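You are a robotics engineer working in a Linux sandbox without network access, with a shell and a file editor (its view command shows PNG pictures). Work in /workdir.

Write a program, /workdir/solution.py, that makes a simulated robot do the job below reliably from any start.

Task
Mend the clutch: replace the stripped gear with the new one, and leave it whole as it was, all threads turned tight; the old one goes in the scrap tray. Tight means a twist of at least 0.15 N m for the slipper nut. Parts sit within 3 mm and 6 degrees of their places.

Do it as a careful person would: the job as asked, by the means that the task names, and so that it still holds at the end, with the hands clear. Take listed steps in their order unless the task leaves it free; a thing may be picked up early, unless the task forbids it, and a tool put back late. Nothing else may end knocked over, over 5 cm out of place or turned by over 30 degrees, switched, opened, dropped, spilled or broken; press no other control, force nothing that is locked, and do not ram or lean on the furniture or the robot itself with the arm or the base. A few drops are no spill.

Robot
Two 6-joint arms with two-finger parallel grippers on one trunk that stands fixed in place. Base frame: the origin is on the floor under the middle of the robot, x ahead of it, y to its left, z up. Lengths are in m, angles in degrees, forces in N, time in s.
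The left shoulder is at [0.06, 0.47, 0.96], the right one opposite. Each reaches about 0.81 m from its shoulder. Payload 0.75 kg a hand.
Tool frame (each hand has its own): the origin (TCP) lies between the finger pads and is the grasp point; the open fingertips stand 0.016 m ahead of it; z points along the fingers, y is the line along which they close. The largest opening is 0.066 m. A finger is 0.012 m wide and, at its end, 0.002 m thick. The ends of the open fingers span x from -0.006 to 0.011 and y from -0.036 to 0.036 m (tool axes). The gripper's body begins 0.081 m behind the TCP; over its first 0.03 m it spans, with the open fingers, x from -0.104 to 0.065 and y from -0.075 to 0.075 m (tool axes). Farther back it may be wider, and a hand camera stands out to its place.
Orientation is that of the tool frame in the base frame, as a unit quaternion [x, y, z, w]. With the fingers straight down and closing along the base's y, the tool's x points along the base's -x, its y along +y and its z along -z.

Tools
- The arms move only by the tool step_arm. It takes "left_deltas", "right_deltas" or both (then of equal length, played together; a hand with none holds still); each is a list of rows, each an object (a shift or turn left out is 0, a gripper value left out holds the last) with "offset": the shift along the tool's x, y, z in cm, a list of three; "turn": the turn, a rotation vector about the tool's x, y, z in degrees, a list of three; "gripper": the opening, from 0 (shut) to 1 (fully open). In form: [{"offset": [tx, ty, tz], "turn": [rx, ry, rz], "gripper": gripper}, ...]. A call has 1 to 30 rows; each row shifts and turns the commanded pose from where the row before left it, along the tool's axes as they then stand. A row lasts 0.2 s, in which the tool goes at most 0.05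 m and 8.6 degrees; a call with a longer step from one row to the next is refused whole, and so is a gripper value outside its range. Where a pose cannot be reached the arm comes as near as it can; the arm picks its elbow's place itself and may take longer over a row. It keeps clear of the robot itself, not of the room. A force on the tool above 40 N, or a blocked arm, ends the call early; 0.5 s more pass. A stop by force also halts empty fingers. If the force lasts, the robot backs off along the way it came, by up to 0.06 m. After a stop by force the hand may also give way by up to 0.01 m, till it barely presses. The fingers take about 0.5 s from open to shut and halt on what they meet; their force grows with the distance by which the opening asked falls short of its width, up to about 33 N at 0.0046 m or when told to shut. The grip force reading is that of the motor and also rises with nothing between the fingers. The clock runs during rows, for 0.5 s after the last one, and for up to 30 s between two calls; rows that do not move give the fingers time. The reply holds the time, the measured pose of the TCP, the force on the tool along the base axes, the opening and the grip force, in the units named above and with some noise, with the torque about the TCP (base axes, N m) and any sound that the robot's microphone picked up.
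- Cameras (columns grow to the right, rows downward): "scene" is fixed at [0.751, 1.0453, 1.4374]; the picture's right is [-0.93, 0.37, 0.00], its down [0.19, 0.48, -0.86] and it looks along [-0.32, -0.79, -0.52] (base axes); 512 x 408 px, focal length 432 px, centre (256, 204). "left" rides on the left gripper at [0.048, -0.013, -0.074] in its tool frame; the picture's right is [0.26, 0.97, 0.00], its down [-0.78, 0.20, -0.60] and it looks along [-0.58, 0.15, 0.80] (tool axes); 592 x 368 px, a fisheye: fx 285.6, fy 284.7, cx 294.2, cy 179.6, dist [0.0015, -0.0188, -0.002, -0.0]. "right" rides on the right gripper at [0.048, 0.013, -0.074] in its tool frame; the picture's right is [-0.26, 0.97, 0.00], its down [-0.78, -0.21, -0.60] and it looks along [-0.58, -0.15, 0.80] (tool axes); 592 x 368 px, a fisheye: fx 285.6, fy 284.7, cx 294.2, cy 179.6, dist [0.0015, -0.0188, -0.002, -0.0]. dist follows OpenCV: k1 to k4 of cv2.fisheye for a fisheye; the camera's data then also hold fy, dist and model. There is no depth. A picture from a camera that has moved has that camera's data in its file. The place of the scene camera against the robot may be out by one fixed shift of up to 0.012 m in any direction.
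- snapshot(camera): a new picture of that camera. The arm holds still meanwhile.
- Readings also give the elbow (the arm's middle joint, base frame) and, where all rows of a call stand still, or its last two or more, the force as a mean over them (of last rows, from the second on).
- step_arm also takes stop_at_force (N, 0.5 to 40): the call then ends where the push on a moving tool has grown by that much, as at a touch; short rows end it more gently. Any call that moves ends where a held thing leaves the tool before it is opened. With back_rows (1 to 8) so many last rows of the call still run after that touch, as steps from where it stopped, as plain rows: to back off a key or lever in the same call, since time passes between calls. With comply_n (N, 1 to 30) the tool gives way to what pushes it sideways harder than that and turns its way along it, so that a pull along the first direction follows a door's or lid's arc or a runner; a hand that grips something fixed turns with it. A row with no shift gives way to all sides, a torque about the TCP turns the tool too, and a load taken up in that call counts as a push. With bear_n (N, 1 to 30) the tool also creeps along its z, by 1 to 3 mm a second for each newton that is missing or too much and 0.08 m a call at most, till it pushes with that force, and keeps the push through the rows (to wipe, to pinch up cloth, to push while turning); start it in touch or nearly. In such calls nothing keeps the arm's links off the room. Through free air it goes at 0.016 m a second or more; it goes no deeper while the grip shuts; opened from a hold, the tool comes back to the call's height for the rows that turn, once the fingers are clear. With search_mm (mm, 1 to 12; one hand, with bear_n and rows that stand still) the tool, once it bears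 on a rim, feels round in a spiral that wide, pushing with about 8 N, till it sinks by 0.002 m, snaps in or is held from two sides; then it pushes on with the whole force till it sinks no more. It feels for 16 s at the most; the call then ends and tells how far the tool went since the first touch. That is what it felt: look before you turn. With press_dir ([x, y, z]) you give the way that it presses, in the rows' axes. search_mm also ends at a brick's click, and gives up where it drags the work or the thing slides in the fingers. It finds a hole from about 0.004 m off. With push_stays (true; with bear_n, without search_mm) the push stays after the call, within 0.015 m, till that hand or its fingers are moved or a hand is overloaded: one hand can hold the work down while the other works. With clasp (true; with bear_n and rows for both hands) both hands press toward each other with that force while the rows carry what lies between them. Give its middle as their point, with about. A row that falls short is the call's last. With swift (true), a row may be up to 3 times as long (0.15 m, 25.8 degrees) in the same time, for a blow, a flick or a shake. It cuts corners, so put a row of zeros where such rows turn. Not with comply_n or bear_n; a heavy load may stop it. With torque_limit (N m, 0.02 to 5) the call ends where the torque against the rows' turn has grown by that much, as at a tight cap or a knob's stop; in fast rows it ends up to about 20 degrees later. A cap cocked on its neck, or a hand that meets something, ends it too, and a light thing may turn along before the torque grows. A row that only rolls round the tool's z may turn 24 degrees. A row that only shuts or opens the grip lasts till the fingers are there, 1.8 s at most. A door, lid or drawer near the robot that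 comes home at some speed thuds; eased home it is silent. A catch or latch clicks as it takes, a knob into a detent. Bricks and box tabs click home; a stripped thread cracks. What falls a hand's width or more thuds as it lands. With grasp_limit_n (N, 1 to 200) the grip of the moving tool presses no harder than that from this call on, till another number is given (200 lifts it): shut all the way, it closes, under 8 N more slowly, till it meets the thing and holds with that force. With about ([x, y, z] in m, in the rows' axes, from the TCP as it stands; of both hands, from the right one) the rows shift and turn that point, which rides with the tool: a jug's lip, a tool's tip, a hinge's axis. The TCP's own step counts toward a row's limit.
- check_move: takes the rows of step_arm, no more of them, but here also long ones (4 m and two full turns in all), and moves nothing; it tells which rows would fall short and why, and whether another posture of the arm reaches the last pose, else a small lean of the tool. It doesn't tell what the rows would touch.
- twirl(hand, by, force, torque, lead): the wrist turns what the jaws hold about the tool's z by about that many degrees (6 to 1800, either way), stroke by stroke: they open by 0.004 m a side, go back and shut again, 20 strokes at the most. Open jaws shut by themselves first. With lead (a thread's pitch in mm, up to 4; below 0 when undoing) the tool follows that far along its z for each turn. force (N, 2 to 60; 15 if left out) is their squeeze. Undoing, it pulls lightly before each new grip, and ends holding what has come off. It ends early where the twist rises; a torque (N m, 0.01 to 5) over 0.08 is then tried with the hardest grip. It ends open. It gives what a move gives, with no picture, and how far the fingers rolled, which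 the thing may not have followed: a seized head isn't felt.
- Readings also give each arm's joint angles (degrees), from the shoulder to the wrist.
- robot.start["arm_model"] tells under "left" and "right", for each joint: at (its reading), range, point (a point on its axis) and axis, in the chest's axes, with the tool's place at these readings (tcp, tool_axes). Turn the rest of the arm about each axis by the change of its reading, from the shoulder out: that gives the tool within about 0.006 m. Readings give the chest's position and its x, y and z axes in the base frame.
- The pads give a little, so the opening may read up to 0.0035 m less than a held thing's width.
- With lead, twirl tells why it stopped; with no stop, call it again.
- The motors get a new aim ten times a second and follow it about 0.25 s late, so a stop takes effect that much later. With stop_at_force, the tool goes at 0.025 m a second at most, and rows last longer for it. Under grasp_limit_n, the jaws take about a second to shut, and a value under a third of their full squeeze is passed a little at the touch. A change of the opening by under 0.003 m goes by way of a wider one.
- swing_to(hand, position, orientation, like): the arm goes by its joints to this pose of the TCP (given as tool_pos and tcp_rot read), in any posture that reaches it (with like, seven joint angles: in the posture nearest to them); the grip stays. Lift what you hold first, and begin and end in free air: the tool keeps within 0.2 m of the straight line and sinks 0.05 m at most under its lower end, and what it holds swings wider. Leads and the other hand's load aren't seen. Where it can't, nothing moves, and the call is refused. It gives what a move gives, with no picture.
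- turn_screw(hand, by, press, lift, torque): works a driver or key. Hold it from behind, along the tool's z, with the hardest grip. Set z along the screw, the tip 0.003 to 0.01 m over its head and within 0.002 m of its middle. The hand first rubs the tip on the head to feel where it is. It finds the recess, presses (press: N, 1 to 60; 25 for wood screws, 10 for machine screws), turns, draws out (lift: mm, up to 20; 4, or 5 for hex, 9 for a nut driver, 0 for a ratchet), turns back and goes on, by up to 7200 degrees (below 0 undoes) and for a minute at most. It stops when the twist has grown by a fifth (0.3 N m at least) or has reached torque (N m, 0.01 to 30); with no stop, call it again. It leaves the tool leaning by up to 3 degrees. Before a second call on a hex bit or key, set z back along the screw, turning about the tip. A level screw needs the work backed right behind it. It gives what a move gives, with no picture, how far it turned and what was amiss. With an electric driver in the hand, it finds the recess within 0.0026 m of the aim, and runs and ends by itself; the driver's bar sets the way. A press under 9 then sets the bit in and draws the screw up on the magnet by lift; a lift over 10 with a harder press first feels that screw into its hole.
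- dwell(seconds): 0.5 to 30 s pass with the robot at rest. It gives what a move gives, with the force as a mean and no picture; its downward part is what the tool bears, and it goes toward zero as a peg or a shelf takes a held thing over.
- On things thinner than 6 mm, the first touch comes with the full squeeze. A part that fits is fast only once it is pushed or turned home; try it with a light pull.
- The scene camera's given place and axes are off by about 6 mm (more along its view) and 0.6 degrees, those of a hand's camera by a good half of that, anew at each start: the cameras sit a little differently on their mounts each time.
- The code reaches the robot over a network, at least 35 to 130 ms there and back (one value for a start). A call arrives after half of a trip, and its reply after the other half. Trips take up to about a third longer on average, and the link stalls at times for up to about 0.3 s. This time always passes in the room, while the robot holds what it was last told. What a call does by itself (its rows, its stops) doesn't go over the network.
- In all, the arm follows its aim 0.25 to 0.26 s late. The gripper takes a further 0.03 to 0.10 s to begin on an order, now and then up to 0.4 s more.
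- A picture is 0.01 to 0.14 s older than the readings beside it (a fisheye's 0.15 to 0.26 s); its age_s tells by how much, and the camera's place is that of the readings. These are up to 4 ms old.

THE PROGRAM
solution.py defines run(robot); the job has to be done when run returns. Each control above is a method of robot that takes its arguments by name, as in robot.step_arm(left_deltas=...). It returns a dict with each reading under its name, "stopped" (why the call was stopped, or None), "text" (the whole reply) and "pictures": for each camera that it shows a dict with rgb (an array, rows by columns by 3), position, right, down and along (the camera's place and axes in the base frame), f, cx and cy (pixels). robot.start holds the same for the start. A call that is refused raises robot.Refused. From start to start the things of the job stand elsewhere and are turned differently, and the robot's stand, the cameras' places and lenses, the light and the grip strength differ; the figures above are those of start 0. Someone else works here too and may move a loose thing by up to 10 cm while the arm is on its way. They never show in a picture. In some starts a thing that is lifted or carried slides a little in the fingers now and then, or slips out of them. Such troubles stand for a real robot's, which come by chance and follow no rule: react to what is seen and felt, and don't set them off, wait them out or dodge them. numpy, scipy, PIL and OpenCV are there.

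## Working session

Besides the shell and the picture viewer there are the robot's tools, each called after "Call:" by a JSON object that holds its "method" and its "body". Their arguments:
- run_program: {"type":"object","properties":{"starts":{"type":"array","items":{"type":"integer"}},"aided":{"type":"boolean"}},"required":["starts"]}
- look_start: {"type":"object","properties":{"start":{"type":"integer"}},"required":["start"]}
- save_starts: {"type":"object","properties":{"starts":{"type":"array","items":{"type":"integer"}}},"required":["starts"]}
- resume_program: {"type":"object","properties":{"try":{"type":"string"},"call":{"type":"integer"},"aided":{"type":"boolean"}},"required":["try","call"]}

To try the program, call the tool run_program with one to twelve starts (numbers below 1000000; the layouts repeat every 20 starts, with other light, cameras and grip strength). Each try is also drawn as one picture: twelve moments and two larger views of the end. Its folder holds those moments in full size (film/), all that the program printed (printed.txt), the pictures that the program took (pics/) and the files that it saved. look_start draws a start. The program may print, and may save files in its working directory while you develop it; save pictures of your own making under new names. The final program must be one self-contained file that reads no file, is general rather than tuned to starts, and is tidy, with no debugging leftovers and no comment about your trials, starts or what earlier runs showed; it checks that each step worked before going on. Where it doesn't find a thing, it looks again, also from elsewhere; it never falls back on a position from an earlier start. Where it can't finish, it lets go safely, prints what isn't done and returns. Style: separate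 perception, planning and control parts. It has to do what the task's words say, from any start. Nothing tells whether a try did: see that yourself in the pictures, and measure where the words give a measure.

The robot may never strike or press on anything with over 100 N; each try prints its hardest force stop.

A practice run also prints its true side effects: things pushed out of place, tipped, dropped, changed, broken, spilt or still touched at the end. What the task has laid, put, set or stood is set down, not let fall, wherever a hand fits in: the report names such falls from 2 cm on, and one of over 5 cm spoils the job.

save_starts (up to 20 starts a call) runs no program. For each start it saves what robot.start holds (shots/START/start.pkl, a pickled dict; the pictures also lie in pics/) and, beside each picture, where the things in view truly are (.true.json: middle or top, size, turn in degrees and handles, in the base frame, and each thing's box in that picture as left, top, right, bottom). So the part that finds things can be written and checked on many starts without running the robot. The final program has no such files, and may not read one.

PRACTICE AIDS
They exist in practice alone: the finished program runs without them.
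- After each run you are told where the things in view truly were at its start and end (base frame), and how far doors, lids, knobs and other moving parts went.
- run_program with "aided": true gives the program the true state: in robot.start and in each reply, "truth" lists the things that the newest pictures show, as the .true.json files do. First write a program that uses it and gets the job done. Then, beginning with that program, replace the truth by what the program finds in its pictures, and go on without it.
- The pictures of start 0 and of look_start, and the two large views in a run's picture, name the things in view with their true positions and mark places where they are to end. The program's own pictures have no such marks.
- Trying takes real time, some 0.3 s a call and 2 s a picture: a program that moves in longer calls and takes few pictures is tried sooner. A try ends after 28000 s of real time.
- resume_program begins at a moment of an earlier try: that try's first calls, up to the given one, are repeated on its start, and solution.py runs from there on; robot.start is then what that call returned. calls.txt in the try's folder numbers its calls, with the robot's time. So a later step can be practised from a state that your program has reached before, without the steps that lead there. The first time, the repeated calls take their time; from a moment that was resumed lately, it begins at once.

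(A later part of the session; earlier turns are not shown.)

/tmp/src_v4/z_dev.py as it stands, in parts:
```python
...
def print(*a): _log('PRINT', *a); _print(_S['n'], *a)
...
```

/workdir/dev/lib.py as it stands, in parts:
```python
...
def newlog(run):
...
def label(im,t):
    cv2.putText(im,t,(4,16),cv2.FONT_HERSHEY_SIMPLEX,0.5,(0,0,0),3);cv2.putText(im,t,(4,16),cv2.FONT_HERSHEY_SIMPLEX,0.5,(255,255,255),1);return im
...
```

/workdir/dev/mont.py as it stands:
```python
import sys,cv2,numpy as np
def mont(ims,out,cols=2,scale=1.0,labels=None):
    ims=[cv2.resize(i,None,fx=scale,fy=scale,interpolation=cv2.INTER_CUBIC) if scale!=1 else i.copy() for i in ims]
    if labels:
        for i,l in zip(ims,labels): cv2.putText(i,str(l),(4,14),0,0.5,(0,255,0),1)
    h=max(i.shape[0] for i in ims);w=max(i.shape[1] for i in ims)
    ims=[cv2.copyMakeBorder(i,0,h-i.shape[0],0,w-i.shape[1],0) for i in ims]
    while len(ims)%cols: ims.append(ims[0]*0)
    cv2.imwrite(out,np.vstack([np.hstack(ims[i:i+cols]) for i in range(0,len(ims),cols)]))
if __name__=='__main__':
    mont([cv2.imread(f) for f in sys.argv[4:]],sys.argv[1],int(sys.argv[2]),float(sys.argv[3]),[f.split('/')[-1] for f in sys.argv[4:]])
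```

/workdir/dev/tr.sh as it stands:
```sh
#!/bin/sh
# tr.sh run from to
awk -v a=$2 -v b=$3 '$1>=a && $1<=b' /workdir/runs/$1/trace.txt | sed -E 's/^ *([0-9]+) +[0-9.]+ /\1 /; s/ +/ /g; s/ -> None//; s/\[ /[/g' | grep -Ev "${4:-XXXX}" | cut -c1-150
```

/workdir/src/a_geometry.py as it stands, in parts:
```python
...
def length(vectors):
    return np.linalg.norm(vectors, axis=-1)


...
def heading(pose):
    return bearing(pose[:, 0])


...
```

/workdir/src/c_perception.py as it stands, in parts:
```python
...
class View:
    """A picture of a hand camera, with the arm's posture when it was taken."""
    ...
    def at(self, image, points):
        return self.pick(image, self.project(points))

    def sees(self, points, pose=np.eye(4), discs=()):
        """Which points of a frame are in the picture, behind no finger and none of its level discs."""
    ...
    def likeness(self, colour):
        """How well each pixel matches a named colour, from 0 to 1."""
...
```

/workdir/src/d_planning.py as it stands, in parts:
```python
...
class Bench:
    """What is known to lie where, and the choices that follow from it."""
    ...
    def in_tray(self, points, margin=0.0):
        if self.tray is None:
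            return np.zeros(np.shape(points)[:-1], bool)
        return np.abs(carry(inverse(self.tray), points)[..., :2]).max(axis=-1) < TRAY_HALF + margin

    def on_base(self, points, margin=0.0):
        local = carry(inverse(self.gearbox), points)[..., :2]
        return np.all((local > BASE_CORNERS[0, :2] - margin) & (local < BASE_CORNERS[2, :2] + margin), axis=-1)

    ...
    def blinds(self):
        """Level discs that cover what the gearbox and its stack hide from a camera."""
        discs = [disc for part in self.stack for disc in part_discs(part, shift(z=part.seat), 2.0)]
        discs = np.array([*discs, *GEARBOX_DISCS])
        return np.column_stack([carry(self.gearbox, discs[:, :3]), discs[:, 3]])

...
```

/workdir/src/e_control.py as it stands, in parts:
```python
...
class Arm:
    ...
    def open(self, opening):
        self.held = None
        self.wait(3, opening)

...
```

View /tmp/m.png

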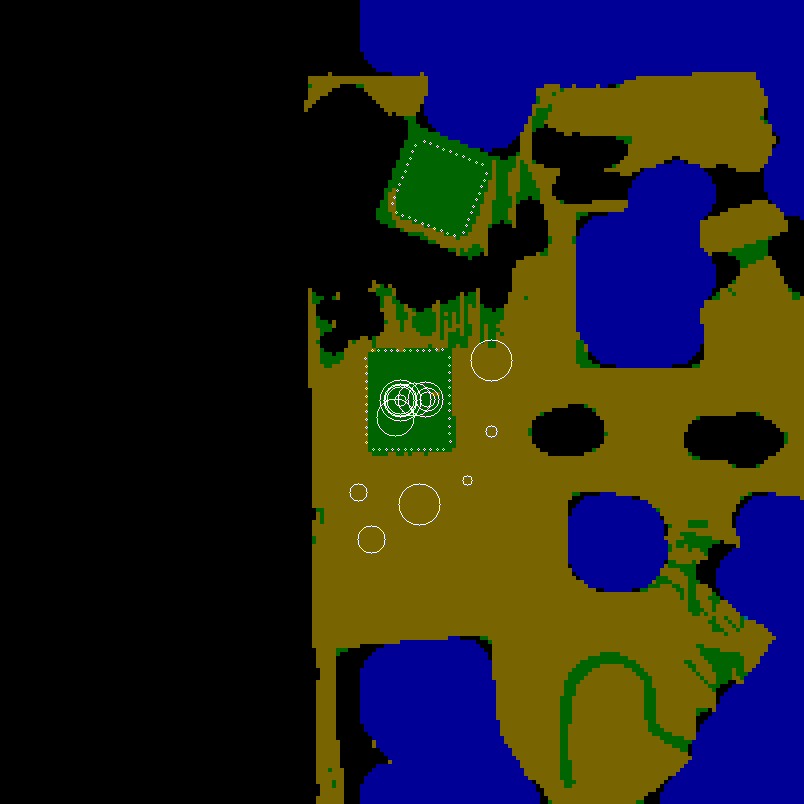

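View /workdir/runs/022_start99/film/04_603s.png

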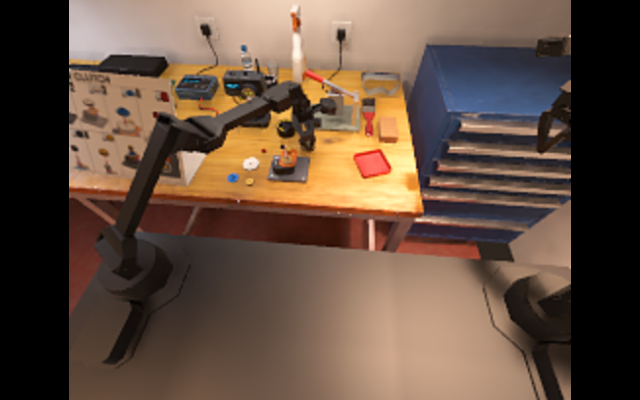

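```bash
cd /workdir && cat src/c_perception.py
```

```text
# ======================================================================
# Perception
# ======================================================================

Marks = namedtuple("Marks", "points pixels normals noise")
Marks.__doc__ = "Model points, each seen on a line through a pixel, with that line's normal."
Fit = namedtuple("Fit", "view pose doubt support")
Fit.__doc__ = "A pose fitted in a view, its covariance and the share of marks that bear it out."

SURE, CERTAIN = 0.68, 0.88      # support from which a fit is believed, and from which it is beyond doubt
UNCALIBRATED_SPREAD = (30, 30, 25, 5, 5, 15)
STANDING_SPREAD = (10, 10, 0.7, 0.1, 0.1, 10)
TRACKING_SPREAD = (1, 1, 0.5, 0.1, 0.1, 2)
LYING_SPREAD = (5, 5, 0.1, 0.1, 0.1, 0.1)


def joined(groups):
    return Marks(*(np.concatenate(column) for column in zip(*groups)))


def ramp(values, low, high):
    return np.clip((values - low) / (high - low), 0, 1)


class View:
    """A picture of a hand camera, with the arm's posture when it was taken."""

    def __init__(self, picture, linkage, joints, opening):
        self.rgb = np.asarray(picture["rgb"], np.float32)
        self.grey = self.rgb.mean(axis=2)
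        self.hsv = cv2.split(cv2.cvtColor(cv2.blur(self.rgb, (3, 3)), cv2.COLOR_RGB2HSV))
        self.colours = {}
        self.slopes = np.gradient(16 * np.sqrt(cv2.GaussianBlur(self.rgb, (0, 0), 0.7) + 8), axis=(1, 0))
        self.focal = np.array([picture["f"], picture["fy"]])
        self.centre = np.array([picture["cx"], picture["cy"]])
        self.lens = np.append(np.asarray(picture["dist"], float)[::-1], 1.0)
        self.linkage, self.joints, self.opening = linkage, joints, opening
        self.held = None    # the fit of the part in the fingers
        self.place()

    def place(self):
        """Work out where the camera stood, by the arm's present calibration."""
        self.tool = self.linkage.tool(self.joints)
        self.eye = self.tool @ self.linkage.mount
        self.open = np.zeros(self.grey.shape, np.float32)
        cv2.circle(self.open, np.int32(self.centre), int(self.focal[0]), 1.0, -1)
        self.open = cv2.erode(self.open, np.ones((5, 5)), borderValue=0)
        for side in (-1, 1):
            self.hide(carry(self.tool, self.finger(np.vstack([FINGER_OUTLINE, FINGER_ROOT]), side)))

    def hide(self, corners):
        """Leave out what lies behind a convex body."""
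        chords = line(corners[:, None], corners[None], 6).reshape(-1, 3)
        hull = cv2.convexHull(np.int32(np.round(self.project(chords))))
        cv2.fillConvexPoly(self.open, hull, 0.0)
        cv2.polylines(self.open, [hull], True, 0.0, 4)

    def finger(self, points, side):
        return (points + (0, self.opening / 2, 0)) * (1, side, 1)

    def project(self, points):
        rays = (np.asarray(points, float) - self.eye[:3, 3]) @ self.eye[:3, :3]
        across = np.maximum(length(rays[..., :2]), 1e-9)
        angle = np.minimum(np.arctan2(across, rays[..., 2]), 1.5)
        scale = angle * np.polyval(self.lens, angle ** 2) / across
        return rays[..., :2] * scale[..., None] * self.focal + self.centre

    @staticmethod
    def pick(image, pixels, method=cv2.INTER_LINEAR):
        """Values of an image at any array of pixels."""
        flat = np.float32(pixels).reshape(-1, 2)
        rows = np.resize(flat, (len(flat) // 512 + 1, 512, 2))
        values = cv2.remap(image, rows, None, method).reshape(-1, *image.shape[2:])
        return values[:len(flat)].reshape(pixels.shape[:-1] + image.shape[2:])

    def at(self, image, points):
        return self.pick(image, self.project(points))

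    def sees(self, points, pose=np.eye(4), discs=()):
        """Which points of a frame are in the picture, behind no finger and none of its level discs."""
        seen = self.at(self.open, carry(pose, points)) > 0.5
        sight = carry(inverse(pose), self.eye[:3, 3]) - points
        for x, y, z, radius in discs:
            share = (z - points[..., 2]) / sight[..., 2]
            crossing = points[..., :2] + sight[..., :2] * share[..., None]
            seen &= (share < 0.002) | (length(crossing - (x, y)) > radius)
        return seen

    def likeness(self, colour):
        """How well each pixel matches a named colour, from 0 to 1."""
        hue, tint, light = self.hsv

        def near(middle, width):
            return ramp(np.abs(wrapped(hue - middle)), width + 6, width)

        rules = {
            "wood": lambda: near(44, 13) * ramp(tint + np.maximum(light - 210, 0) / 300, 0.47, 0.57) * ramp(light, 70, 100),
            "grey": lambda: ramp(tint, 0.42, 0.3),
            "orange": lambda: near(22, 8) * ramp(tint, 0.3, 0.45) * ramp(light, 90, 130),
            "red": lambda: near(0, 12) * ramp(tint, 0.35, 0.5) * ramp(light, 30, 50),
            "blue": lambda: near(212, 25) * ramp(tint, 0.15, 0.3),
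            "white": lambda: ramp(tint, 0.42, 0.32) * ramp(light, 100, 140),
            "black": lambda: ramp(light * (0.6 + tint), 125, 90),
            "tan": lambda: near(34, 14) * ramp(tint, 0.66, 0.56) * ramp(tint, 0.12, 0.22) * ramp(light, 55, 80),
            "brass": lambda: np.maximum(near(45, 21) * ramp(tint, 0.15, 0.3) * ramp(light, 50, 80),
                                        ramp(self.rgb[..., :2].min(axis=2), 190, 210)),
        }
        if colour not in self.colours:
            self.colours[colour] = np.float32(rules[colour]())
        return self.colours[colour]


def part_discs(part, pose, margin=0.0):
    """The end faces of a part's cylinders as (x, y, z, radius)."""
    return [(*carry(pose, (0, 0, z)), radius + margin) for radius, *ends in part.discs for z in ends]


def seek_edges(view, image, pose, points, tangents, reach, least, noise):
    """Find, across each model edge, where the image falls most steeply going outward.

    Tangents run anticlockwise as the camera sees them.  In a colour image any change counts.
    """
    pixels = view.project(carry(pose, points))
    along = unit(view.project(carry(pose, points + 0.1 * unit(tangents))) - pixels)
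    normals = along[:, ::-1] * (-1, 1)
    steps = np.arange(-reach - 1, reach + 1.1, 0.5)
    probes = pixels[:, None] + normals[:, None] * steps[:, None]
    profile = sum(view.pick(image, probes + aside * along[:, None], cv2.INTER_CUBIC)
                  for aside in (-1, 0, 1)) / 3
    fall = profile[:, :-2] - profile[:, 2:]
    fall = length(fall) if fall.ndim == 3 else fall
    rows, best = np.arange(len(points)), 1 + fall[:, 1:-1].argmax(axis=1)
    before, peak, after = (fall[rows, best + k] for k in (-1, 0, 1))
    found = (peak > least) & (peak >= np.maximum(before, after))
    offset = steps[best + 1] + 0.25 * (after - before) / np.maximum(2 * peak - before - after, 1e-6)
    pixels = pixels + normals * offset[:, None]
    return Marks(points[found], pixels[found], normals[found], np.full(found.sum(), noise))


def seek_screws(view, pose, screws, reach):
    """Find the dark sockets of bright screw heads, within `reach` mm of where they belong."""
    groups = [Marks(np.zeros((0, 3)), np.zeros((0, 2)), np.zeros((0, 2)), np.zeros(0))]
    for screw in screws:
        spots = screw + grid(reach, 0.125)
        socket = view.pick(view.grey, view.project(carry(pose, spots)), cv2.INTER_CUBIC)
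        head = view.at(view.grey, carry(pose, spots[:, :, None] + circle(1.9, count=12)))
        score = cv2.GaussianBlur(np.sort(head)[..., :8].mean(axis=2) - socket, (0, 0), 2.5)
        best = np.unravel_index(score.argmax(), score.shape)
        if score[best] > 3 and 0 < min(best) and max(best) < len(score) - 1:
            pixel = view.project(carry(pose, spots[best]))
            noise = 0.2 + 2.0 / score[best]
            groups.append(Marks(np.array([screw] * 2), np.array([pixel] * 2), np.eye(2), np.full(2, noise)))
    return joined(groups)


def misses(view, pose, marks):
    return np.sum((view.project(carry(pose, marks.points)) - marks.pixels) * marks.normals, axis=1)


def fit_pose(view, marks, pose, expected, spread):
    """Robustly fit a pose to marks; `spread` tells how far it may lie from the expected one."""
    pull = np.diag(1.0 / np.asarray(spread, float))
    for leniency in (8, 4, 2, 2, 2):
        miss = misses(view, pose, marks)
        slopes = np.stack([misses(view, pose @ twist(0.01 * axis), marks) - miss for axis in np.eye(6)], 1)
        weights = 1 / np.hypot(marks.noise, miss / leniency)
        system = np.vstack([100 * slopes * weights[:, None], pull])
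        errors = np.concatenate([miss * weights, pull @ untwist(inverse(expected) @ pose)])
        pose = pose @ twist(np.linalg.lstsq(system, -errors, rcond=None)[0])
    return pose, np.linalg.inv(system.T @ system)


def hits(view, pose, marks):
    return np.sum(np.abs(misses(view, pose, marks)) < 1.0)


def polygon_edges(corners, count, closed=True):
    """Points and tangents along the sides of a polygon, short of its corners."""
    sides = list(zip(corners, np.roll(corners, -1, axis=0)))[:None if closed else -1]
    points = np.vstack([line(first, last, count + 2)[1:-1] for first, last in sides])
    return points, np.repeat([last - first for first, last in sides], count, axis=0)


def peaks(score, count, apart):
    """Indices of the highest maxima of a map that lie `apart` cells from each other."""
    score = np.array(score, np.float32)
    for _ in range(count):
        row, column = np.unravel_index(score.argmax(), score.shape)
        yield row, column
        cv2.circle(score, (int(column), int(row)), int(apart), -1e9, -1)


def fit_fingers(view):
    """Fit the tool frame to the outline of the two dark fingers."""
    outlines = [polygon_edges(view.finger(FINGER_OUTLINE, side)[::side], 12, closed=False) for side in (-1, 1)]
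    points, tangents = (np.vstack(column) for column in zip(*outlines))
    points, tangents = points[length(tangents) > 5], tangents[length(tangents) > 5]
    points, tangents = carry(shift(*-view.linkage.given_mount[:3, 3]), points), tangents
    expected = pose = view.tool @ shift(*view.linkage.given_mount[:3, 3])
    dark = ramp(view.grey, 75, 35)
    for image, reach, least in ((dark, 24, 0.2), (dark, 12, 0.2), (dark, 5, 0.2), (-view.grey, 2.5, 15)):
        marks = seek_edges(view, image, pose, points, tangents, reach, least, 0.5)
        pose, doubt = fit_pose(view, marks, pose, expected, (8, 8, 8, 1, 1, 1))
    view.debug = (marks, pose)
    return Fit(view, pose, doubt, hits(view, pose, marks) / len(points))


def fit_gearbox(view, expected, spread, stack, hiding=(), reaches=(6, 3), screws_needed=2):
    """Refine the gearbox's pose from its base outline, its screws and the parts on its shaft."""
    pose = expected
    points, tangents = polygon_edges(BASE_CORNERS, 20)
    paleness = view.rgb[..., 2] / (view.rgb[..., 0] + 20)
    discs = [*GEARBOX_DISCS, *hiding]
    for part in stack:
        discs += part_discs(part, shift(z=part.seat), 1.0)
    for reach in (*reaches, None):
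        seen = view.sees(points, pose, discs)
        if reach:
            groups = [seek_edges(view, paleness, pose, points[seen], tangents[seen], reach, 0.04, 1.0)]
        else:
            groups = [seek_edges(view, view.rgb, pose, points[seen], tangents[seen], 1.5, 8, 0.7),
                      seek_screws(view, pose, SCREWS[view.sees(SCREWS, pose, discs)], 2.0)]
        if PLATE in stack:
            rim = circle(PLATE.radius, PLATE.seat + PLATE.discs[0][2])
            rim = rim[view.sees(rim, pose, discs)]
            blue = view.rgb[..., 2] - view.rgb[..., 0]
            groups.append(seek_edges(view, blue, pose, rim, np.cross((0, 0, 1), rim), reach or 2, 10, 1.5))
        if NUT in stack and not reach:
            bore = circle(NUT.bore, SHAFT_TOP, 12)
            bore = bore[view.sees(bore, pose)]
            groups.append(seek_edges(view, -view.grey, pose, bore, np.cross((0, 0, 1), bore), 2.5, 8, 0.5))
        pose, doubt = fit_pose(view, joined(groups), pose, expected, spread)
    view.debug = (joined(groups), pose, groups)
    enough = hits(view, pose, groups[1]) >= 2 * screws_needed
    return Fit(view, pose, doubt, enough * hits(view, pose, groups[0]) / max(seen.sum(), 20))


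def find_rectangles(view, colour, half, height, step):
    """The best places for a coloured rectangle on the wood, each with a score of at most 1."""
    spots = grid(440, step, height) + (*view.eye[:2, 3], 0)
    seen = np.float32(view.sees(spots) & (length(spots[..., :2] - view.eye[:2, 3]) < 440))
    within = (view.at(view.likeness(colour), spots) - 0.5) * seen
    around = (view.at(view.likeness("wood"), spots) * seen - 2 * within - 0.5 * seen) / 3
    yaws, scores = np.arange(0, 180, 6), []
    for yaw in yaws:
        outside = (np.abs(carry(turn(z=-yaw), grid(100, step))[..., :2]) - half).max(axis=2)
        inner, outer = np.float32(np.abs(outside + 8) < 8), np.float32(np.abs(outside - 8) < 8)
        scores.append(cv2.filter2D(within, -1, inner / inner.sum()) + cv2.filter2D(around, -1, outer / outer.sum()))
    best, turned = np.max(scores, axis=0), yaws[np.argmax(scores, axis=0)]
    return [(shift(*spots[cell]) @ turn(z=turned[cell]), best[cell]) for cell in peaks(best, 5, 70 / step)]


def find_tray(view):
    """Pose of the red scrap tray, if the picture shows enough of its outline."""
    pose = guess = levelled(find_rectangles(view, "red", TRAY_HALF, TRAY_RIM / 2, 4.0)[0][0])
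    rim, tangents = polygon_edges(TRAY_CORNERS, 12)
    redness = view.rgb[..., 0] / (view.rgb[..., 1] + 10)
    for image, reach in ((view.likeness("red"), 14), (view.likeness("red"), 6), (np.minimum(redness, 2.5), 3)):
        facing = np.cross(tangents, carry(inverse(pose), view.eye[:3, 3]) - rim)[:, 2:] < 0
        points = np.where(facing, rim * (0.95, 0.95, 0), rim)
        seen = view.sees(points, pose)
        marks = seek_edges(view, image, pose, points[seen], tangents[seen], reach, 0.15, 1.0)
        pose, doubt = fit_pose(view, marks, pose, guess, (15, 15, 0.1, 0.1, 0.1, 10))
    support = np.sum(np.abs(misses(view, pose, marks)) < 2.0) / max(seen.sum(), 18)
    return pose if support > SURE and np.trace(doubt[:2, :2]) < 1 else None


def find_gearbox(view, stack, spread, like=None):
    """Search a picture for the gearbox by its outline and colours, near the pose `like`; a pose or None."""
    middle, half = BASE_CORNERS.mean(axis=0), np.ptp(BASE_CORNERS, axis=0)[:2] / 2
    border = polygon_edges(BASE_CORNERS, 10)[0]
    tests = [("grey", 0.88 * border + 0.12 * middle, 0.0), ("wood", 1.4 * border - 0.4 * middle, 0.0),
             ("black", HOUSING, 0.1), ("orange", MOTOR_PLATE, 0.4)]
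    tests += [(part.colour, circle(0.8 * part.radius, part.seat + part.discs[0][2]), 0.0)
              for part in (NEW_GEAR, PLATE) if part in stack]
    best, best_score = None, 0.48 if like is None else 0.3
    for rectangle, _ in find_rectangles(view, "grey", half, middle[2], 4.0):
        for yaw in range(0, 360, 90):
            guess = rectangle @ turn(z=yaw) @ shift(*-middle)
            if like is not None and (np.abs(untwist(inverse(like) @ guess)) > [130] * 3 + [45] * 3).any():
                continue
            fit = fit_gearbox(view, guess, spread, stack, reaches=(12, 6, 3), screws_needed=0)
            shares = [least + (1 - least) * view.at(view.likeness(colour), carry(fit.pose, points)).mean()
                      for colour, points, least in tests]
            score = fit.support * np.prod(shares) ** (1 / len(shares))
            if fit.support > 0.65 and tilt(fit.pose) < 10 and score > best_score:
                best, best_score = fit.pose, score
    return best


def part_outline(view, part, pose):
    """Points and tangents of the edges that a part shows to the camera: its rims, and its bore."""
    eye = carry(inverse(pose), view.eye[:3, 3])
    aside = unit(np.cross((0, 0, 1), eye))
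    points, tangents = [], []
    for radius, bottom, top in part.discs:
        for z, in_sight in ((bottom, eye[2] < bottom), (top, eye[2] > top)):
            rim = circle(radius, z, 20 + 2 * int(radius))
            rim = rim[in_sight | (rim[:, :2] @ eye[:2] > radius ** 2)]
            points.append(rim)
            tangents.append(np.cross((0, 0, 1), rim))
        for side in (-radius * aside, radius * aside):
            points.append(line(side + (0, 0, bottom), side + (0, 0, top), 2 + (top - bottom) // 2)[1:-1])
            tangents.append(np.tile((0, 0, 1), (len(points[-1]), 1)))
    bore = circle(part.bore, part.height if eye[2] > part.height / 2 else 0, 20)
    edges = [(np.vstack(points), np.vstack(tangents)), (bore, np.cross((0, 0, 1), bore))]
    discs = part_discs(part, np.eye(4), -0.3)
    return [(points[seen], tangents[seen]) for points, tangents in edges
            for seen in [view.sees(points, pose, discs)]]


def part_surface(view, part, pose):
    """Points on those faces of a part that look toward the camera."""
    eye = carry(inverse(pose), view.eye[:3, 3])
    edge_on = abs(unit(eye)[2]) < 0.4
    points = []
    for radius, bottom, top in part.discs:
        wall = np.vstack([circle(radius - 1, z) for z in np.linspace(bottom, top, 5 if edge_on else 3)[1:-1]])
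        points.append(wall[wall[:, :2] @ eye[:2] > 0.5 * radius * length(eye[:2])])
        points += [circle(part.bore + share * (radius - part.bore), top if eye[2] > top else bottom, 12)
                   for share in (0.4, 0.7) if not edge_on]
    points = np.vstack(points)
    return points[view.sees(points, pose)]


def part_evidence(view, part, pose, moves):
    """Colour, rim and bore evidence, each from 0 to 1, for a part shifted by each of the moves."""
    surface = carry(pose, part_surface(view, part, pose))
    scores = [view.at(view.likeness(part.colour), surface + moves[:, None]).sum(axis=1) / max(len(surface), 15)]
    for (points, tangents), usual in zip(part_outline(view, part, pose), (25, 15)):
        along = unit(view.project(carry(pose, points + 0.1 * unit(tangents))) - view.project(carry(pose, points)))
        pixels = view.project(carry(pose, points) + moves[:, None])
        du, dv = (view.pick(slope, pixels) for slope in view.slopes)
        across = length(dv * along[:, :1] - du * along[:, 1:])
        scores.append((across ** 2 / (across ** 2 + 6.0 ** 2)).sum(axis=1) / max(len(points), usual))
    return np.stack(scores, axis=1)


def fit_part(view, part, expected, spread, slack):
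    """Fit a part that lies within `slack` mm, as the camera sees it, of where it is expected."""
    moves = grid(slack, 0.5).reshape(-1, 3)
    pose = shift(*moves[part_evidence(view, part, expected, moves).sum(axis=1).argmax()]) @ expected
    scale = view.focal[0] / length(view.eye[:3, 3] - pose[:3, 3])
    for _ in range(3):
        rims, bore = part_outline(view, part, pose)
        rough = part.teeth * scale
        marks = joined([seek_edges(view, view.rgb, pose, *rims, 2 + round(rough), 5, 0.8 + rough),
                        seek_edges(view, view.rgb, pose, *bore, 2, 5, 0.6)])
        pose, doubt = fit_pose(view, marks, pose, expected, spread)
    evidence = part_evidence(view, part, pose, np.zeros((1, 3)))[0]
    view.debug = (marks, pose, evidence)
    return Fit(view, pose, doubt, np.prod(evidence) ** (1 / 3))


def clutter(view, part):
    """What must not lie all round a part: anything dark, or more of its colour where that is not the bench's."""
    colours = ["black"] + [part.colour] * (part.colour in ("red", "blue"))
    return np.max([view.likeness(colour) for colour in colours], axis=0)


def stands_alone(view, part, pose):
    """The share of the ground round a part that is free of clutter."""
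    middle = carry(pose, (0, 0, part.height / 2))
    ring = np.vstack([circle(part.radius + gap, -part.height / 2) + middle for gap in (5, 9)])
    ring = ring[view.sees(ring, discs=part_discs(part, pose, 3.0))]
    return np.sum(1 - view.at(clutter(view, part), ring)) / max(len(ring), 28 if part.radius < 15 else 14)


def part_candidates(view, part, around, radius, hiding):
    """Places within a radius where the picture has a patch of the part's size and colour."""
    step = 1.5
    spots = grid(radius + 40, step, 0.75 * part.discs[0][2]) + (*around, 0)
    seen = np.float32(view.sees(spots, discs=hiding))
    distance = length(grid(part.radius + 12, step))

    def mean_within(values, inner, outer):
        ring = np.float32((distance >= inner) & (distance <= outer))
        return cv2.filter2D(values, -1, ring / ring.sum())

    score = mean_within(view.at(view.likeness(part.colour), spots) * seen, part.bore, part.radius)
    if part.colour in ("brass", "tan"):
        grey = view.at(view.grey, spots)
        face, hole = mean_within(grey, part.bore + 1, 8), mean_within(grey, 0, part.bore - 1)
        score *= (face - hole) / (face + 20)
    score *= 1 - np.minimum(2 * mean_within(view.at(clutter(view, part), spots) * seen, part.radius + 6, part.radius + 12), 1)
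    score *= (mean_within(seen, 0, part.radius + 3) > 0.75) * (length(spots[..., :2] - around) < radius)
    return [spots[cell][:2] for cell in peaks(score, 3, (part.radius + 10) / step) if score[cell] > 0.06]


def fit_toppled(view, part, spot, tips):
    """Fit a part that lies near a spot, tilted by one of the given angles."""
    moves, best = grid(8, 1.0).reshape(-1, 3), Fit(view, None, None, 0.0)
    for tip in tips:
        for yaw in range(0, 360, 12):
            pose = part.pose(shift(*spot) @ turn(z=yaw) @ turn(y=tip))
            weights = np.array([1, 2, abs(unit(view.eye[:3, 3] - spot) @ pose[:3, 2])])
            support = np.prod(part_evidence(view, part, pose, moves) ** (weights / weights.sum()), axis=1)
            if support.max() > best.support:
                best = Fit(view, shift(*moves[support.argmax()]) @ pose, None, support.max())
    return best


def find_part(view, part, around, radius, floor, hiding, fallen):
    """Stances, the likeliest first, of a part within a radius of a point; `floor` gives the height there."""
    fits = []
    for spot in part_candidates(view, part, around, radius, hiding):
        spot = np.append(spot, floor(spot))
        fit = fit_part(view, part, shift(*spot), LYING_SPREAD, 5 + spot[2] / 2)
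        if fallen and fit.support < CERTAIN:
            shows_bore = part_evidence(view, part, fit.pose, np.zeros((1, 3)))[0, 2] > 0.95
            toppled = fit_toppled(view, part, spot, [tip for tip in part.topples if tip != 90 or not shows_bore])
            fit = toppled if toppled.support > fit.support + 0.05 else fit
        if fit.support > SURE and stands_alone(view, part, fit.pose) > (0.75 if fit.support < CERTAIN else 0.5):
            fits.append(fit)
    return [part.stance(fit.pose) for fit in sorted(fits, key=lambda fit: -fit.support)]


def fit_on_shaft(view, part, place, rise=0.2):
    """Fit a part whose underside is at a place on the shaft, give or take `rise`."""
    play = 0.1 + (part.bore - SHAFT_RADIUS) / 2
    return fit_part(view, part, shift(*place), (play, play, rise, 0.5, 0.5, 0.1), 1)


def fit_held(view, part, in_hand):
    """Fit the part in the fingers, which was taken at a pose in the tool frame."""
    return fit_part(view, part, view.tool @ in_hand, (2, 0.3, 0.3, 0.5, 1.0, 0.1), 3)


def calibrate(linkage, gearbox_fits, finger_fits):
    """Find the joint offsets and the camera mount with which all views of an arm agree.

    Also returns the gearbox's pose and, for each view of it, how far it disagrees.
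    """
    floor = np.diag([0.1, 0.1, 0.1, 0.05, 0.05, 0.05]) ** 2

    def condensed(fit):
        return inverse(fit.pose) @ fit.view.eye, np.linalg.cholesky(np.linalg.inv(fit.doubt + floor)).T

    boxes = [(fit.view.joints, *condensed(fit)) for fit in gearbox_fits]
    fingers = [condensed(fit) for fit in finger_fits]
    guess, given = gearbox_fits[0].pose, linkage.given_mount
    level = levelled(guess)
    spread = np.array([1, 1, 1, 4, 4, 4] + [4, 4, 4, 0.7, 0.7, 0.7] + [50, 50, 50, 0.7, 0.7, 20])

    def errors(values):
        mount, box = given @ twist(values[6:12]), level @ twist(values[12:])
        rows = [weight @ untwist(seen @ inverse(linkage.base @ linkage.chain(joints + values[:6])[0] @ mount) @ box)
                for joints, seen, weight in boxes]
        rows += [weight @ untwist(seen @ inverse(mount) @ shift(*given[:3, 3])) / np.sqrt(len(fingers))
                 for seen, weight in fingers]
        return np.concatenate(rows + [values / spread])

    result = least_squares(errors, np.zeros(18), method="lm")
    result = least_squares(errors, result.x, loss="soft_l1", f_scale=2.0, max_nfev=10)
    disagreement = length(result.fun[:6 * len(boxes)].reshape(-1, 6))
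    return result.x[:6], given @ twist(result.x[6:12]), level @ twist(result.x[12:]), disagreement
```

```bash
cd /workdir && cat > dev/t_wood.py <<'E'
import sys;sys.path.insert(0,'/workdir/dev')
from lib import *
L=newlog(sys.argv[1]);ims=[]
for i in map(int,sys.argv[2:]):
    v=L['view'](i,True)
    ims+= [label(np.uint8(v.rgb[...,::-1]).copy(),'%d %s'%(i,v.r['where'])),np.uint8(np.dstack([v.likeness('wood')*255]*3))]
mont(ims,'/tmp/m.png',4,.6)
E
python3 dev/t_wood.py 022_start99 1 2 4 6 7 8 9 37
```

```text
(no output)
```

View /tmp/m.png

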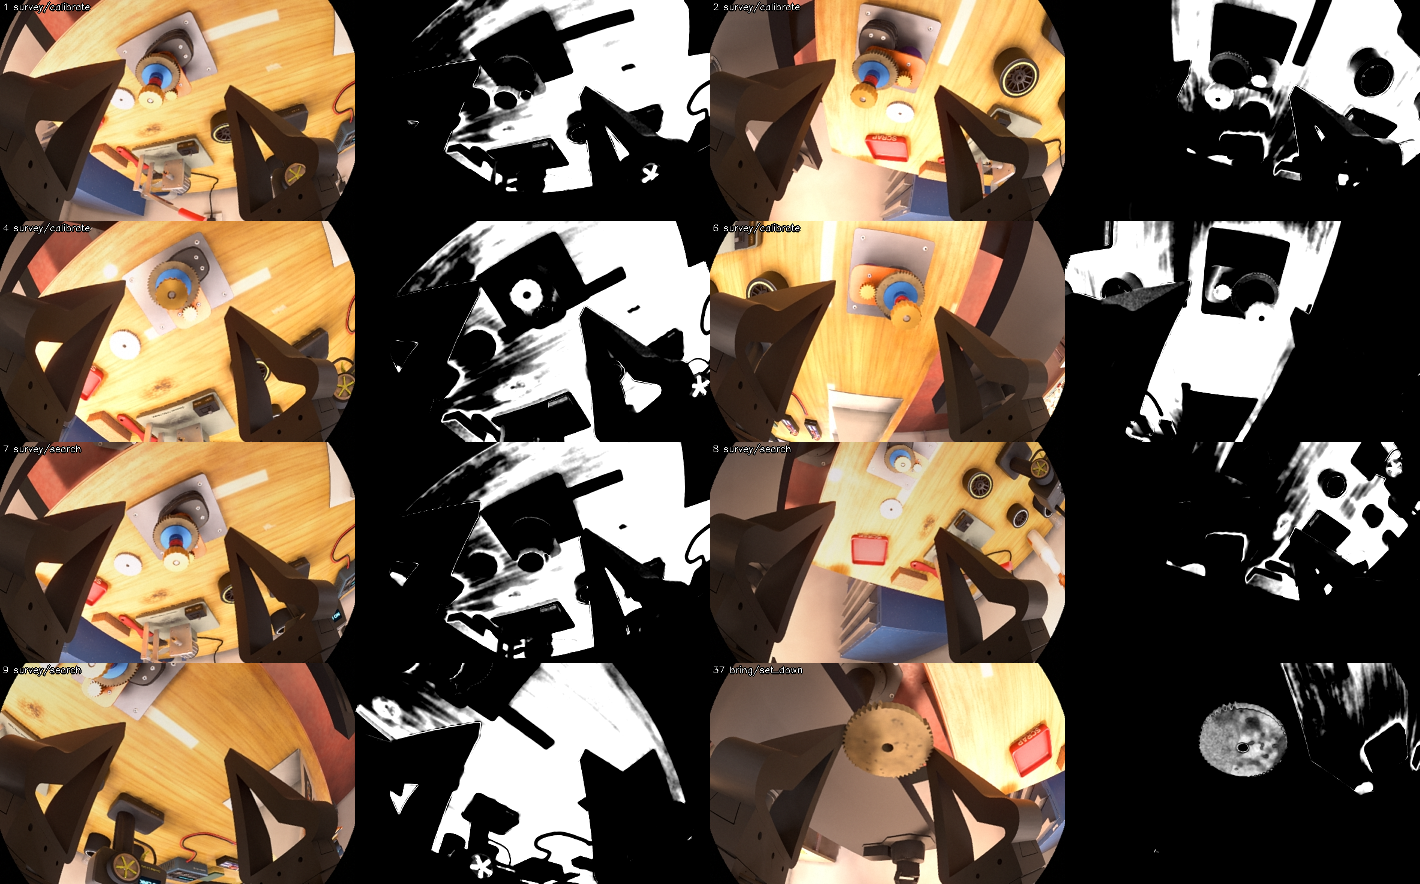

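```bash
cd /workdir && cat > dev/t_wood2.py <<'E'
import sys;sys.path.insert(0,'/workdir/dev')
from lib import *
W=[];N=[];Lf=[]
for d in sorted(glob.glob('/workdir/runs/02[012]_*')):
    run=os.path.basename(d)
    try: L=newlog(run)
    except Exception: continue
    idx=[i for i,r in enumerate(L['views']) if r['where'].startswith('survey')][1:]
    r=L['views'][idx[-1]];G=r['gearbox']
    if G is None or r['tray'] is None: continue
    b=Bench(G,L['K']['left'],L['K']['right']);b.tray=r['tray']
    loc=b.cells-G[:3,3]
    wood=(loc[...,0]>-80)&(loc[...,0]<130)&(abs(loc[...,1])<150)&~b.on_base(b.cells,25)&~b.in_tray(b.cells,40)
    for p in r['loose'].values(): wood&=length(b.cells-p[:3,3])>45
    off=(loc[...,0]<-175)&(loc[...,0]>-300)|(loc[...,1]<-450)
    leaf=(loc[...,1]>330)&(loc[...,1]<420)&(loc[...,0]>-30)&(loc[...,0]<80)
    for i in idx:
        v=L['view'](i,True)
        seen=(length(b.cells[...,:2]-v.eye[:2,3])<2*v.eye[2,3])&v.sees(b.cells,discs=b.blinds())
        c=v.at(cv2.blur(v.rgb,(3,3)),b.cells)
        W.append(c[seen&wood]);N.append(c[seen&off]);Lf.append(c[seen&leaf])
pickle.dump([np.vstack(x) for x in(W,N,Lf)],open('/tmp/wood.pkl','wb'))
E
python3 dev/t_wood2.py; cat > dev/t_wood3.py <<'E'
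import sys;sys.path.insert(0,'/workdir/dev')
from lib import *
D=pickle.load(open('/tmp/wood.pkl','rb'));ims=[]
def like(c):
    v=View.__new__(View);v.rgb=np.float32(c[None]);v.hsv=cv2.split(cv2.cvtColor(v.rgb,cv2.COLOR_RGB2HSV));v.colours={};return v.likeness('wood')[0],v.hsv
for n,c in zip(('wood','off','leaf'),D):
    l,hsv=like(c);print(n,len(c),(l>.35).mean(),'bright',(c[:,1]>215).mean(),(l>.35)[c[:,1]>215].mean())
    for a,b_,t in ((c[:,1],hsv[1][0]*255,'G/tint'),(c[:,1],hsv[0][0]*3,'G/hue*3')):
        im=np.dstack([np.uint8(np.clip(np.log1p(np.histogram2d(b_[m],a[m],128,[[0,256],[0,256]])[0])*45,0,255)) for m in (l<-1,l>.35,l<=.35)])
        im=cv2.resize(im,None,fx=4,fy=4,interpolation=0);im[::100]=80;im[:,::100]=80
        ims.append(label(im,n+' '+t))
mont(ims[::2]+ims[1::2],'/tmp/m.png',3,.9)
E
python3 dev/t_wood3.py
```

```text
wood 285845 0.9142927110846788 bright 0.141086952719131 0.6039078578690272
off 241476 4.1411982971392603e-05 bright 0.0 nan
leaf 14103 0.0025526483726866626 bright 0.02538466992838403 0.0/workdir/dev/t_wood3.py:7: RuntimeWarning: Mean of empty slice.
  l,hsv=like(c);print(n,len(c),(l>.35).mean(),'bright',(c[:,1]>215).mean(),(l>.35)[c[:,1]>215].mean())
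numpy/_core/_methods.py:144: RuntimeWarning: invalid value encountered in scalar divide
  ret = ret.dtype.type(ret / rcount)
```

```bash
cd /workdir && cat runs/022_start129/printed.txt | head; dev/tr.sh 022_start129 290 480 'settle|track'; grep -E "STOP" runs/022_start99/trace.txt | cut -c1-200
```

```text
321 Setback: the stripped gear has left the fingers.
460 Setback: the new gear has left the fingers.
481 Setback: the new gear is nowhere to be seen.
504 Setback: the new gear is nowhere to be seen.
522 Setback: the new gear is nowhere to be seen.
541 Setback: the new gear is nowhere to be seen.
565 Setback: the new gear is nowhere to be seen.
594 Setback: the new gear is nowhere to be seen.
615 Setback: the new gear is nowhere to be seen.
618 Not done: put the new gear on the shaft; put the pressure plate on the shaft; put the spring on the shaft; put the spring retainer on the shaft; put the slipper nut on the shaft; tighten the slipper nut.
299 feel left [458.3 69.89 16.7 ] -> -0.78 [8] [0.14 0.52 -0.28 0.04 0.14 0.03]
302 TRUTH v35 pressure plate [433. 69. 6.] tilt 0
302 confirm pressure plate -> True [1] [458.68 72.93 0.04]
302 > bring stripped gear in the scrap tray
302 > take_from_shaft stripped gear in the scrap tray
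307 is_on_shaft v36 stripped gear -> True [0] [0.96 0.8 0.67] [0.07 -0.16 61.01]
316 seize stripped gear left/0 [345.87 62.19 78.69] [7] [3.54 0. 18.85 -0.14 0.2 -0.07] o=52.9
321 STOP stopped in row 3 (left hand): the held thing left the tool; the commanded pose is now the measured one {}
321 PRINT Setback: the stripped gear has left the fingers.
323 > bring stripped gear in the scrap tray
323 > take_from_shaft stripped gear in the scrap tray
325 is_on_shaft v37 stripped gear -> True [0] [0.95 0.77 0.71] [-0.3 0.02 60.85]
338 seize stripped gear left/0 [345.55 62.41 78.9 ] [11] [4.87 0. 17.91 -0.13 0.49 0.42] o=52.6
351 > set_down stripped gear in the scrap tray
355 TRUTH v38 stripped gear [252. -23. 138.] tilt 1
355 held v38 [-0.58 -0.01 0.29 0.13 -0.35] 0.86 o=52.6
355 take_stock v38 [0] tray [323.44 -199.49 -0.01] whi(425,175) bra(322,178) bla(276,207) red(367,207) blu(457,72)
373 feel left [295.45 -51.7 18.14] -> -0.05 [15] [1.21 0.11 -0.01 -0.11 -0.3 0.05]
376 TRUTH v39 stripped gear [268. -48. 4.] tilt 0
376 confirm stripped gear -> True [1] [294.19 -47.25 -0. ]
376 > take_from_bench stripped gear in the scrap tray
379 > calibrate right [342.6 62.85 -0.05] ()
396 cal [0.03 -0.23 -0.34 -0.78 0.03 -2.74] [-4.21 1.16 5.03] [320.99 60.24 5.62 0.71 -0.32 -0.85] [3.51 1.54 1.65 2.69 4.09 3.21] 5
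399 confirm stripped gear -> True [1] [296.01 -46.02 0.01]
407 feel right [298.44 -44.26 16.01] -> 0.88 [5] [-0.32 0.49 0.98 0.08 -0.02 0.06]
411 seize stripped gear right/0 [298.44 -44.26 18.84] [4] [3.1 0. 17.69 -0.03 0.04 0.14] o=52.2
412 > set_down stripped gear in the scrap tray
416 TRUTH v47 stripped gear [289. -202. 141.] tilt 1
416 held v47 [-0.03 0.01 0.31 -0.11 -0.25] 0.82 o=52.2
416 take_stock v47 [0] tray [327.18 -199.02 -0.02] whi(425,175) bra(322,178) bla(276,207) red(367,207) blu(457,72)
432 feel right [330.01 -197.76 21.7 ] -> 1.20 [7] [-0.71 0.94 1.11 0.07 0.11 -0.08]
435 TRUTH v48 stripped gear [294. -201. 8.] tilt 0
435 confirm stripped gear -> True [1] [326.65 -198.34 3.99]
435 > bring new gear on the shaft
435 > take_from_bench new gear on the shaft
441 confirm new gear -> True [1] [427.12 177.46 -0.01]
449 feel left [429.54 175.7 15.99] -> 0.31 [5] [-0.78 -0.12 0.54 -0.13 -0.01 -0.64]
456 seize new gear left/0 [429.54 175.7 18.24] [7] [2.54 0. 18.11 0.21 -0.12 0.21] o=52.2
457 > put_on_shaft new gear
460 STOP stopped in row 5 (left hand): the held thing left the tool; the commanded pose is now the measured one {}
460 PRINT Setback: the new gear has left the fingers.
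461 STOP None {'heard': 'thud'}
462 > bring new gear on the shaft
462 > recover new gear
464 TRUTH v50 new gear [408. 252. -846.] tilt 180
464 is_on_shaft v50 new gear -> False [0] [0.02 0.45 0.48] [0.55 -0.02 61.13]
464 > locate new gear [333.92 64.65 153.71]
464 > search [333.92 64.65 153.71] the new gear
467 take_stock v51 [0] tray [327.18 -199.02 -0.02] bra(322,178) bla(276,207) red(367,208) blu(456,70) tan(326,-198)
469 take_stock v52 [0] tray [324.85 -198.34 -0.05] bra(322,178) bla(276,207) red(367,208) blu(456,70) tan(323,-197)
471 take_stock v53 [0] tray [324.85 -198.34 -0.05] bra(322,178) bla(278,207) red(367,207) blu(456,70) tan(323,-197)
473 take_stock v54 [0] tray [324.85 -198.34 -0.05] bra(322,178) bla(278,207) red(367,207) blu(458,73) tan(323,-197)
475 take_stock v55 [0] tray [324.7 -199.33 -0.05] bra(322,178) bla(278,207) red(367,207) blu(458,73) tan(323,-199)
477 take_stock v56 [0] tray [324.7 -199.33 -0.05] bra(322,178) bla(278,207) red(367,207) blu(458,74) tan(323,-199)
479 take_stock v57 [0] tray [324.7 -199.33 -0.05] bra(322,177) bla(277,207) red(367,206) blu(456,73) tan(323,-199)
1935 2163.7    STOP stopped in row 5 (left hand): the held thing left the tool; the commanded pose is now the measured one {}
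2073 2322.7    STOP stopped in row 7 (left hand): the held thing left the tool; the commanded pose is now the measured one {}
```

View /tmp/m.png

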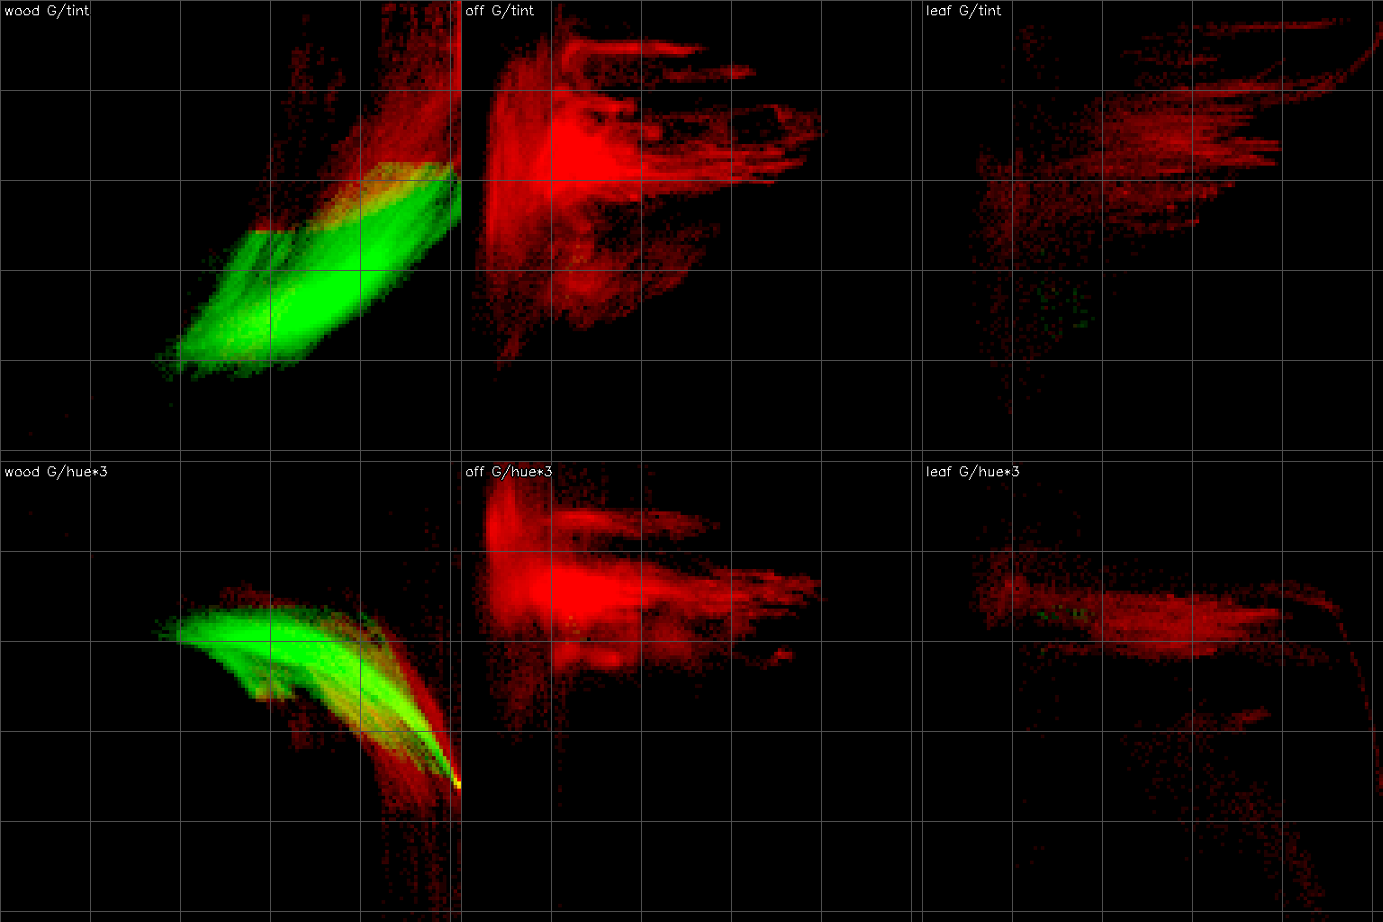

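```bash
cd /workdir && for f in runs/0{1[0-9],2[0-9]}_*/trace.txt; do r=$(basename $(dirname $f)); grep -B400 -E "left the tool" $f | awk -v r=$r '/> (take_from|set_down|put_on|search)/{w=$0} /seize/{s=$1} /left the tool/{gsub(/ +/," ",w); print r, "call",$1, "row",$7, "seized",s, w}'; done | cut -c1-140; ls -d runs/0{1[0-9],2[0-9]}_* | wc -l; python3 - <<'E'
import sys;sys.path.insert(0,'/workdir/dev')
from lib import *
L=newlog('022_start129')
for c in L['calls']:
    if 455<=c['n']<=464: print(c['n'],c['goal'][:3,3],c['tool'][:3,3],heading(c['tool']).round(),c['o'],c['where'])
E
```

```text
016_start30 call 290 row 1 seized 287  270 359.0 > take_from_shaft stripped gear in the scrap tray
016_start36 call 250 row 7 seized 234  246 340.9 > set_down pressure plate on the bench
018_start46 call 302 row 2 seized 298  283 372.2 > take_from_shaft stripped gear in the scrap tray
020_start45 call 519 row 6 seized 518  500 585.4 > take_from_bench pressure plate on the shaft
020_start78 call 611 row 1 seized 525  590 718.9 > take_from_bench pressure plate on the shaft
020_start79 call 254 row 7 seized 246  250 320.2 > set_down slipper nut on the bench
022_start103 call 520 row 4 seized 518  519 652.8 > set_down stripped gear in the scrap tray
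022_start129 call 321 row 3 seized 316  302 428.1 > take_from_shaft stripped gear in the scrap tray
022_start129 call 460 row 5 seized 456  457 633.3 > put_on_shaft new gear
022_start99 call 1935 row 5 seized 1928 1929 2156.3 > set_down stripped gear in the scrap tray
022_start99 call 2073 row 7 seized 2066 2067 2314.5 > set_down stripped gear in the scrap tray
79
455 [429.54 175.7   18.24] [428.8  175.88  17.96] 144.0 64.4 bring/take_from_bench/seize/settle
457 [429.54 175.7   52.94] [426.14 178.34  49.85] 144.0 52.2 bring/take_from_bench
458 [426.14 178.34  84.85] [423.36 181.21  83.08] 144.0 52.2 bring/put_on_shaft
459 [423.36 181.21 155.  ] [421.72 182.89 152.85] 144.0 52.2 bring/put_on_shaft
460 [335.67  64.08 155.  ] [333.32  64.34 154.48] 170.0 24.5 bring/put_on_shaft
463 [335.67  64.08 144.95] [335.64  63.67 147.77] 170.0 64.8 bring/recover
```

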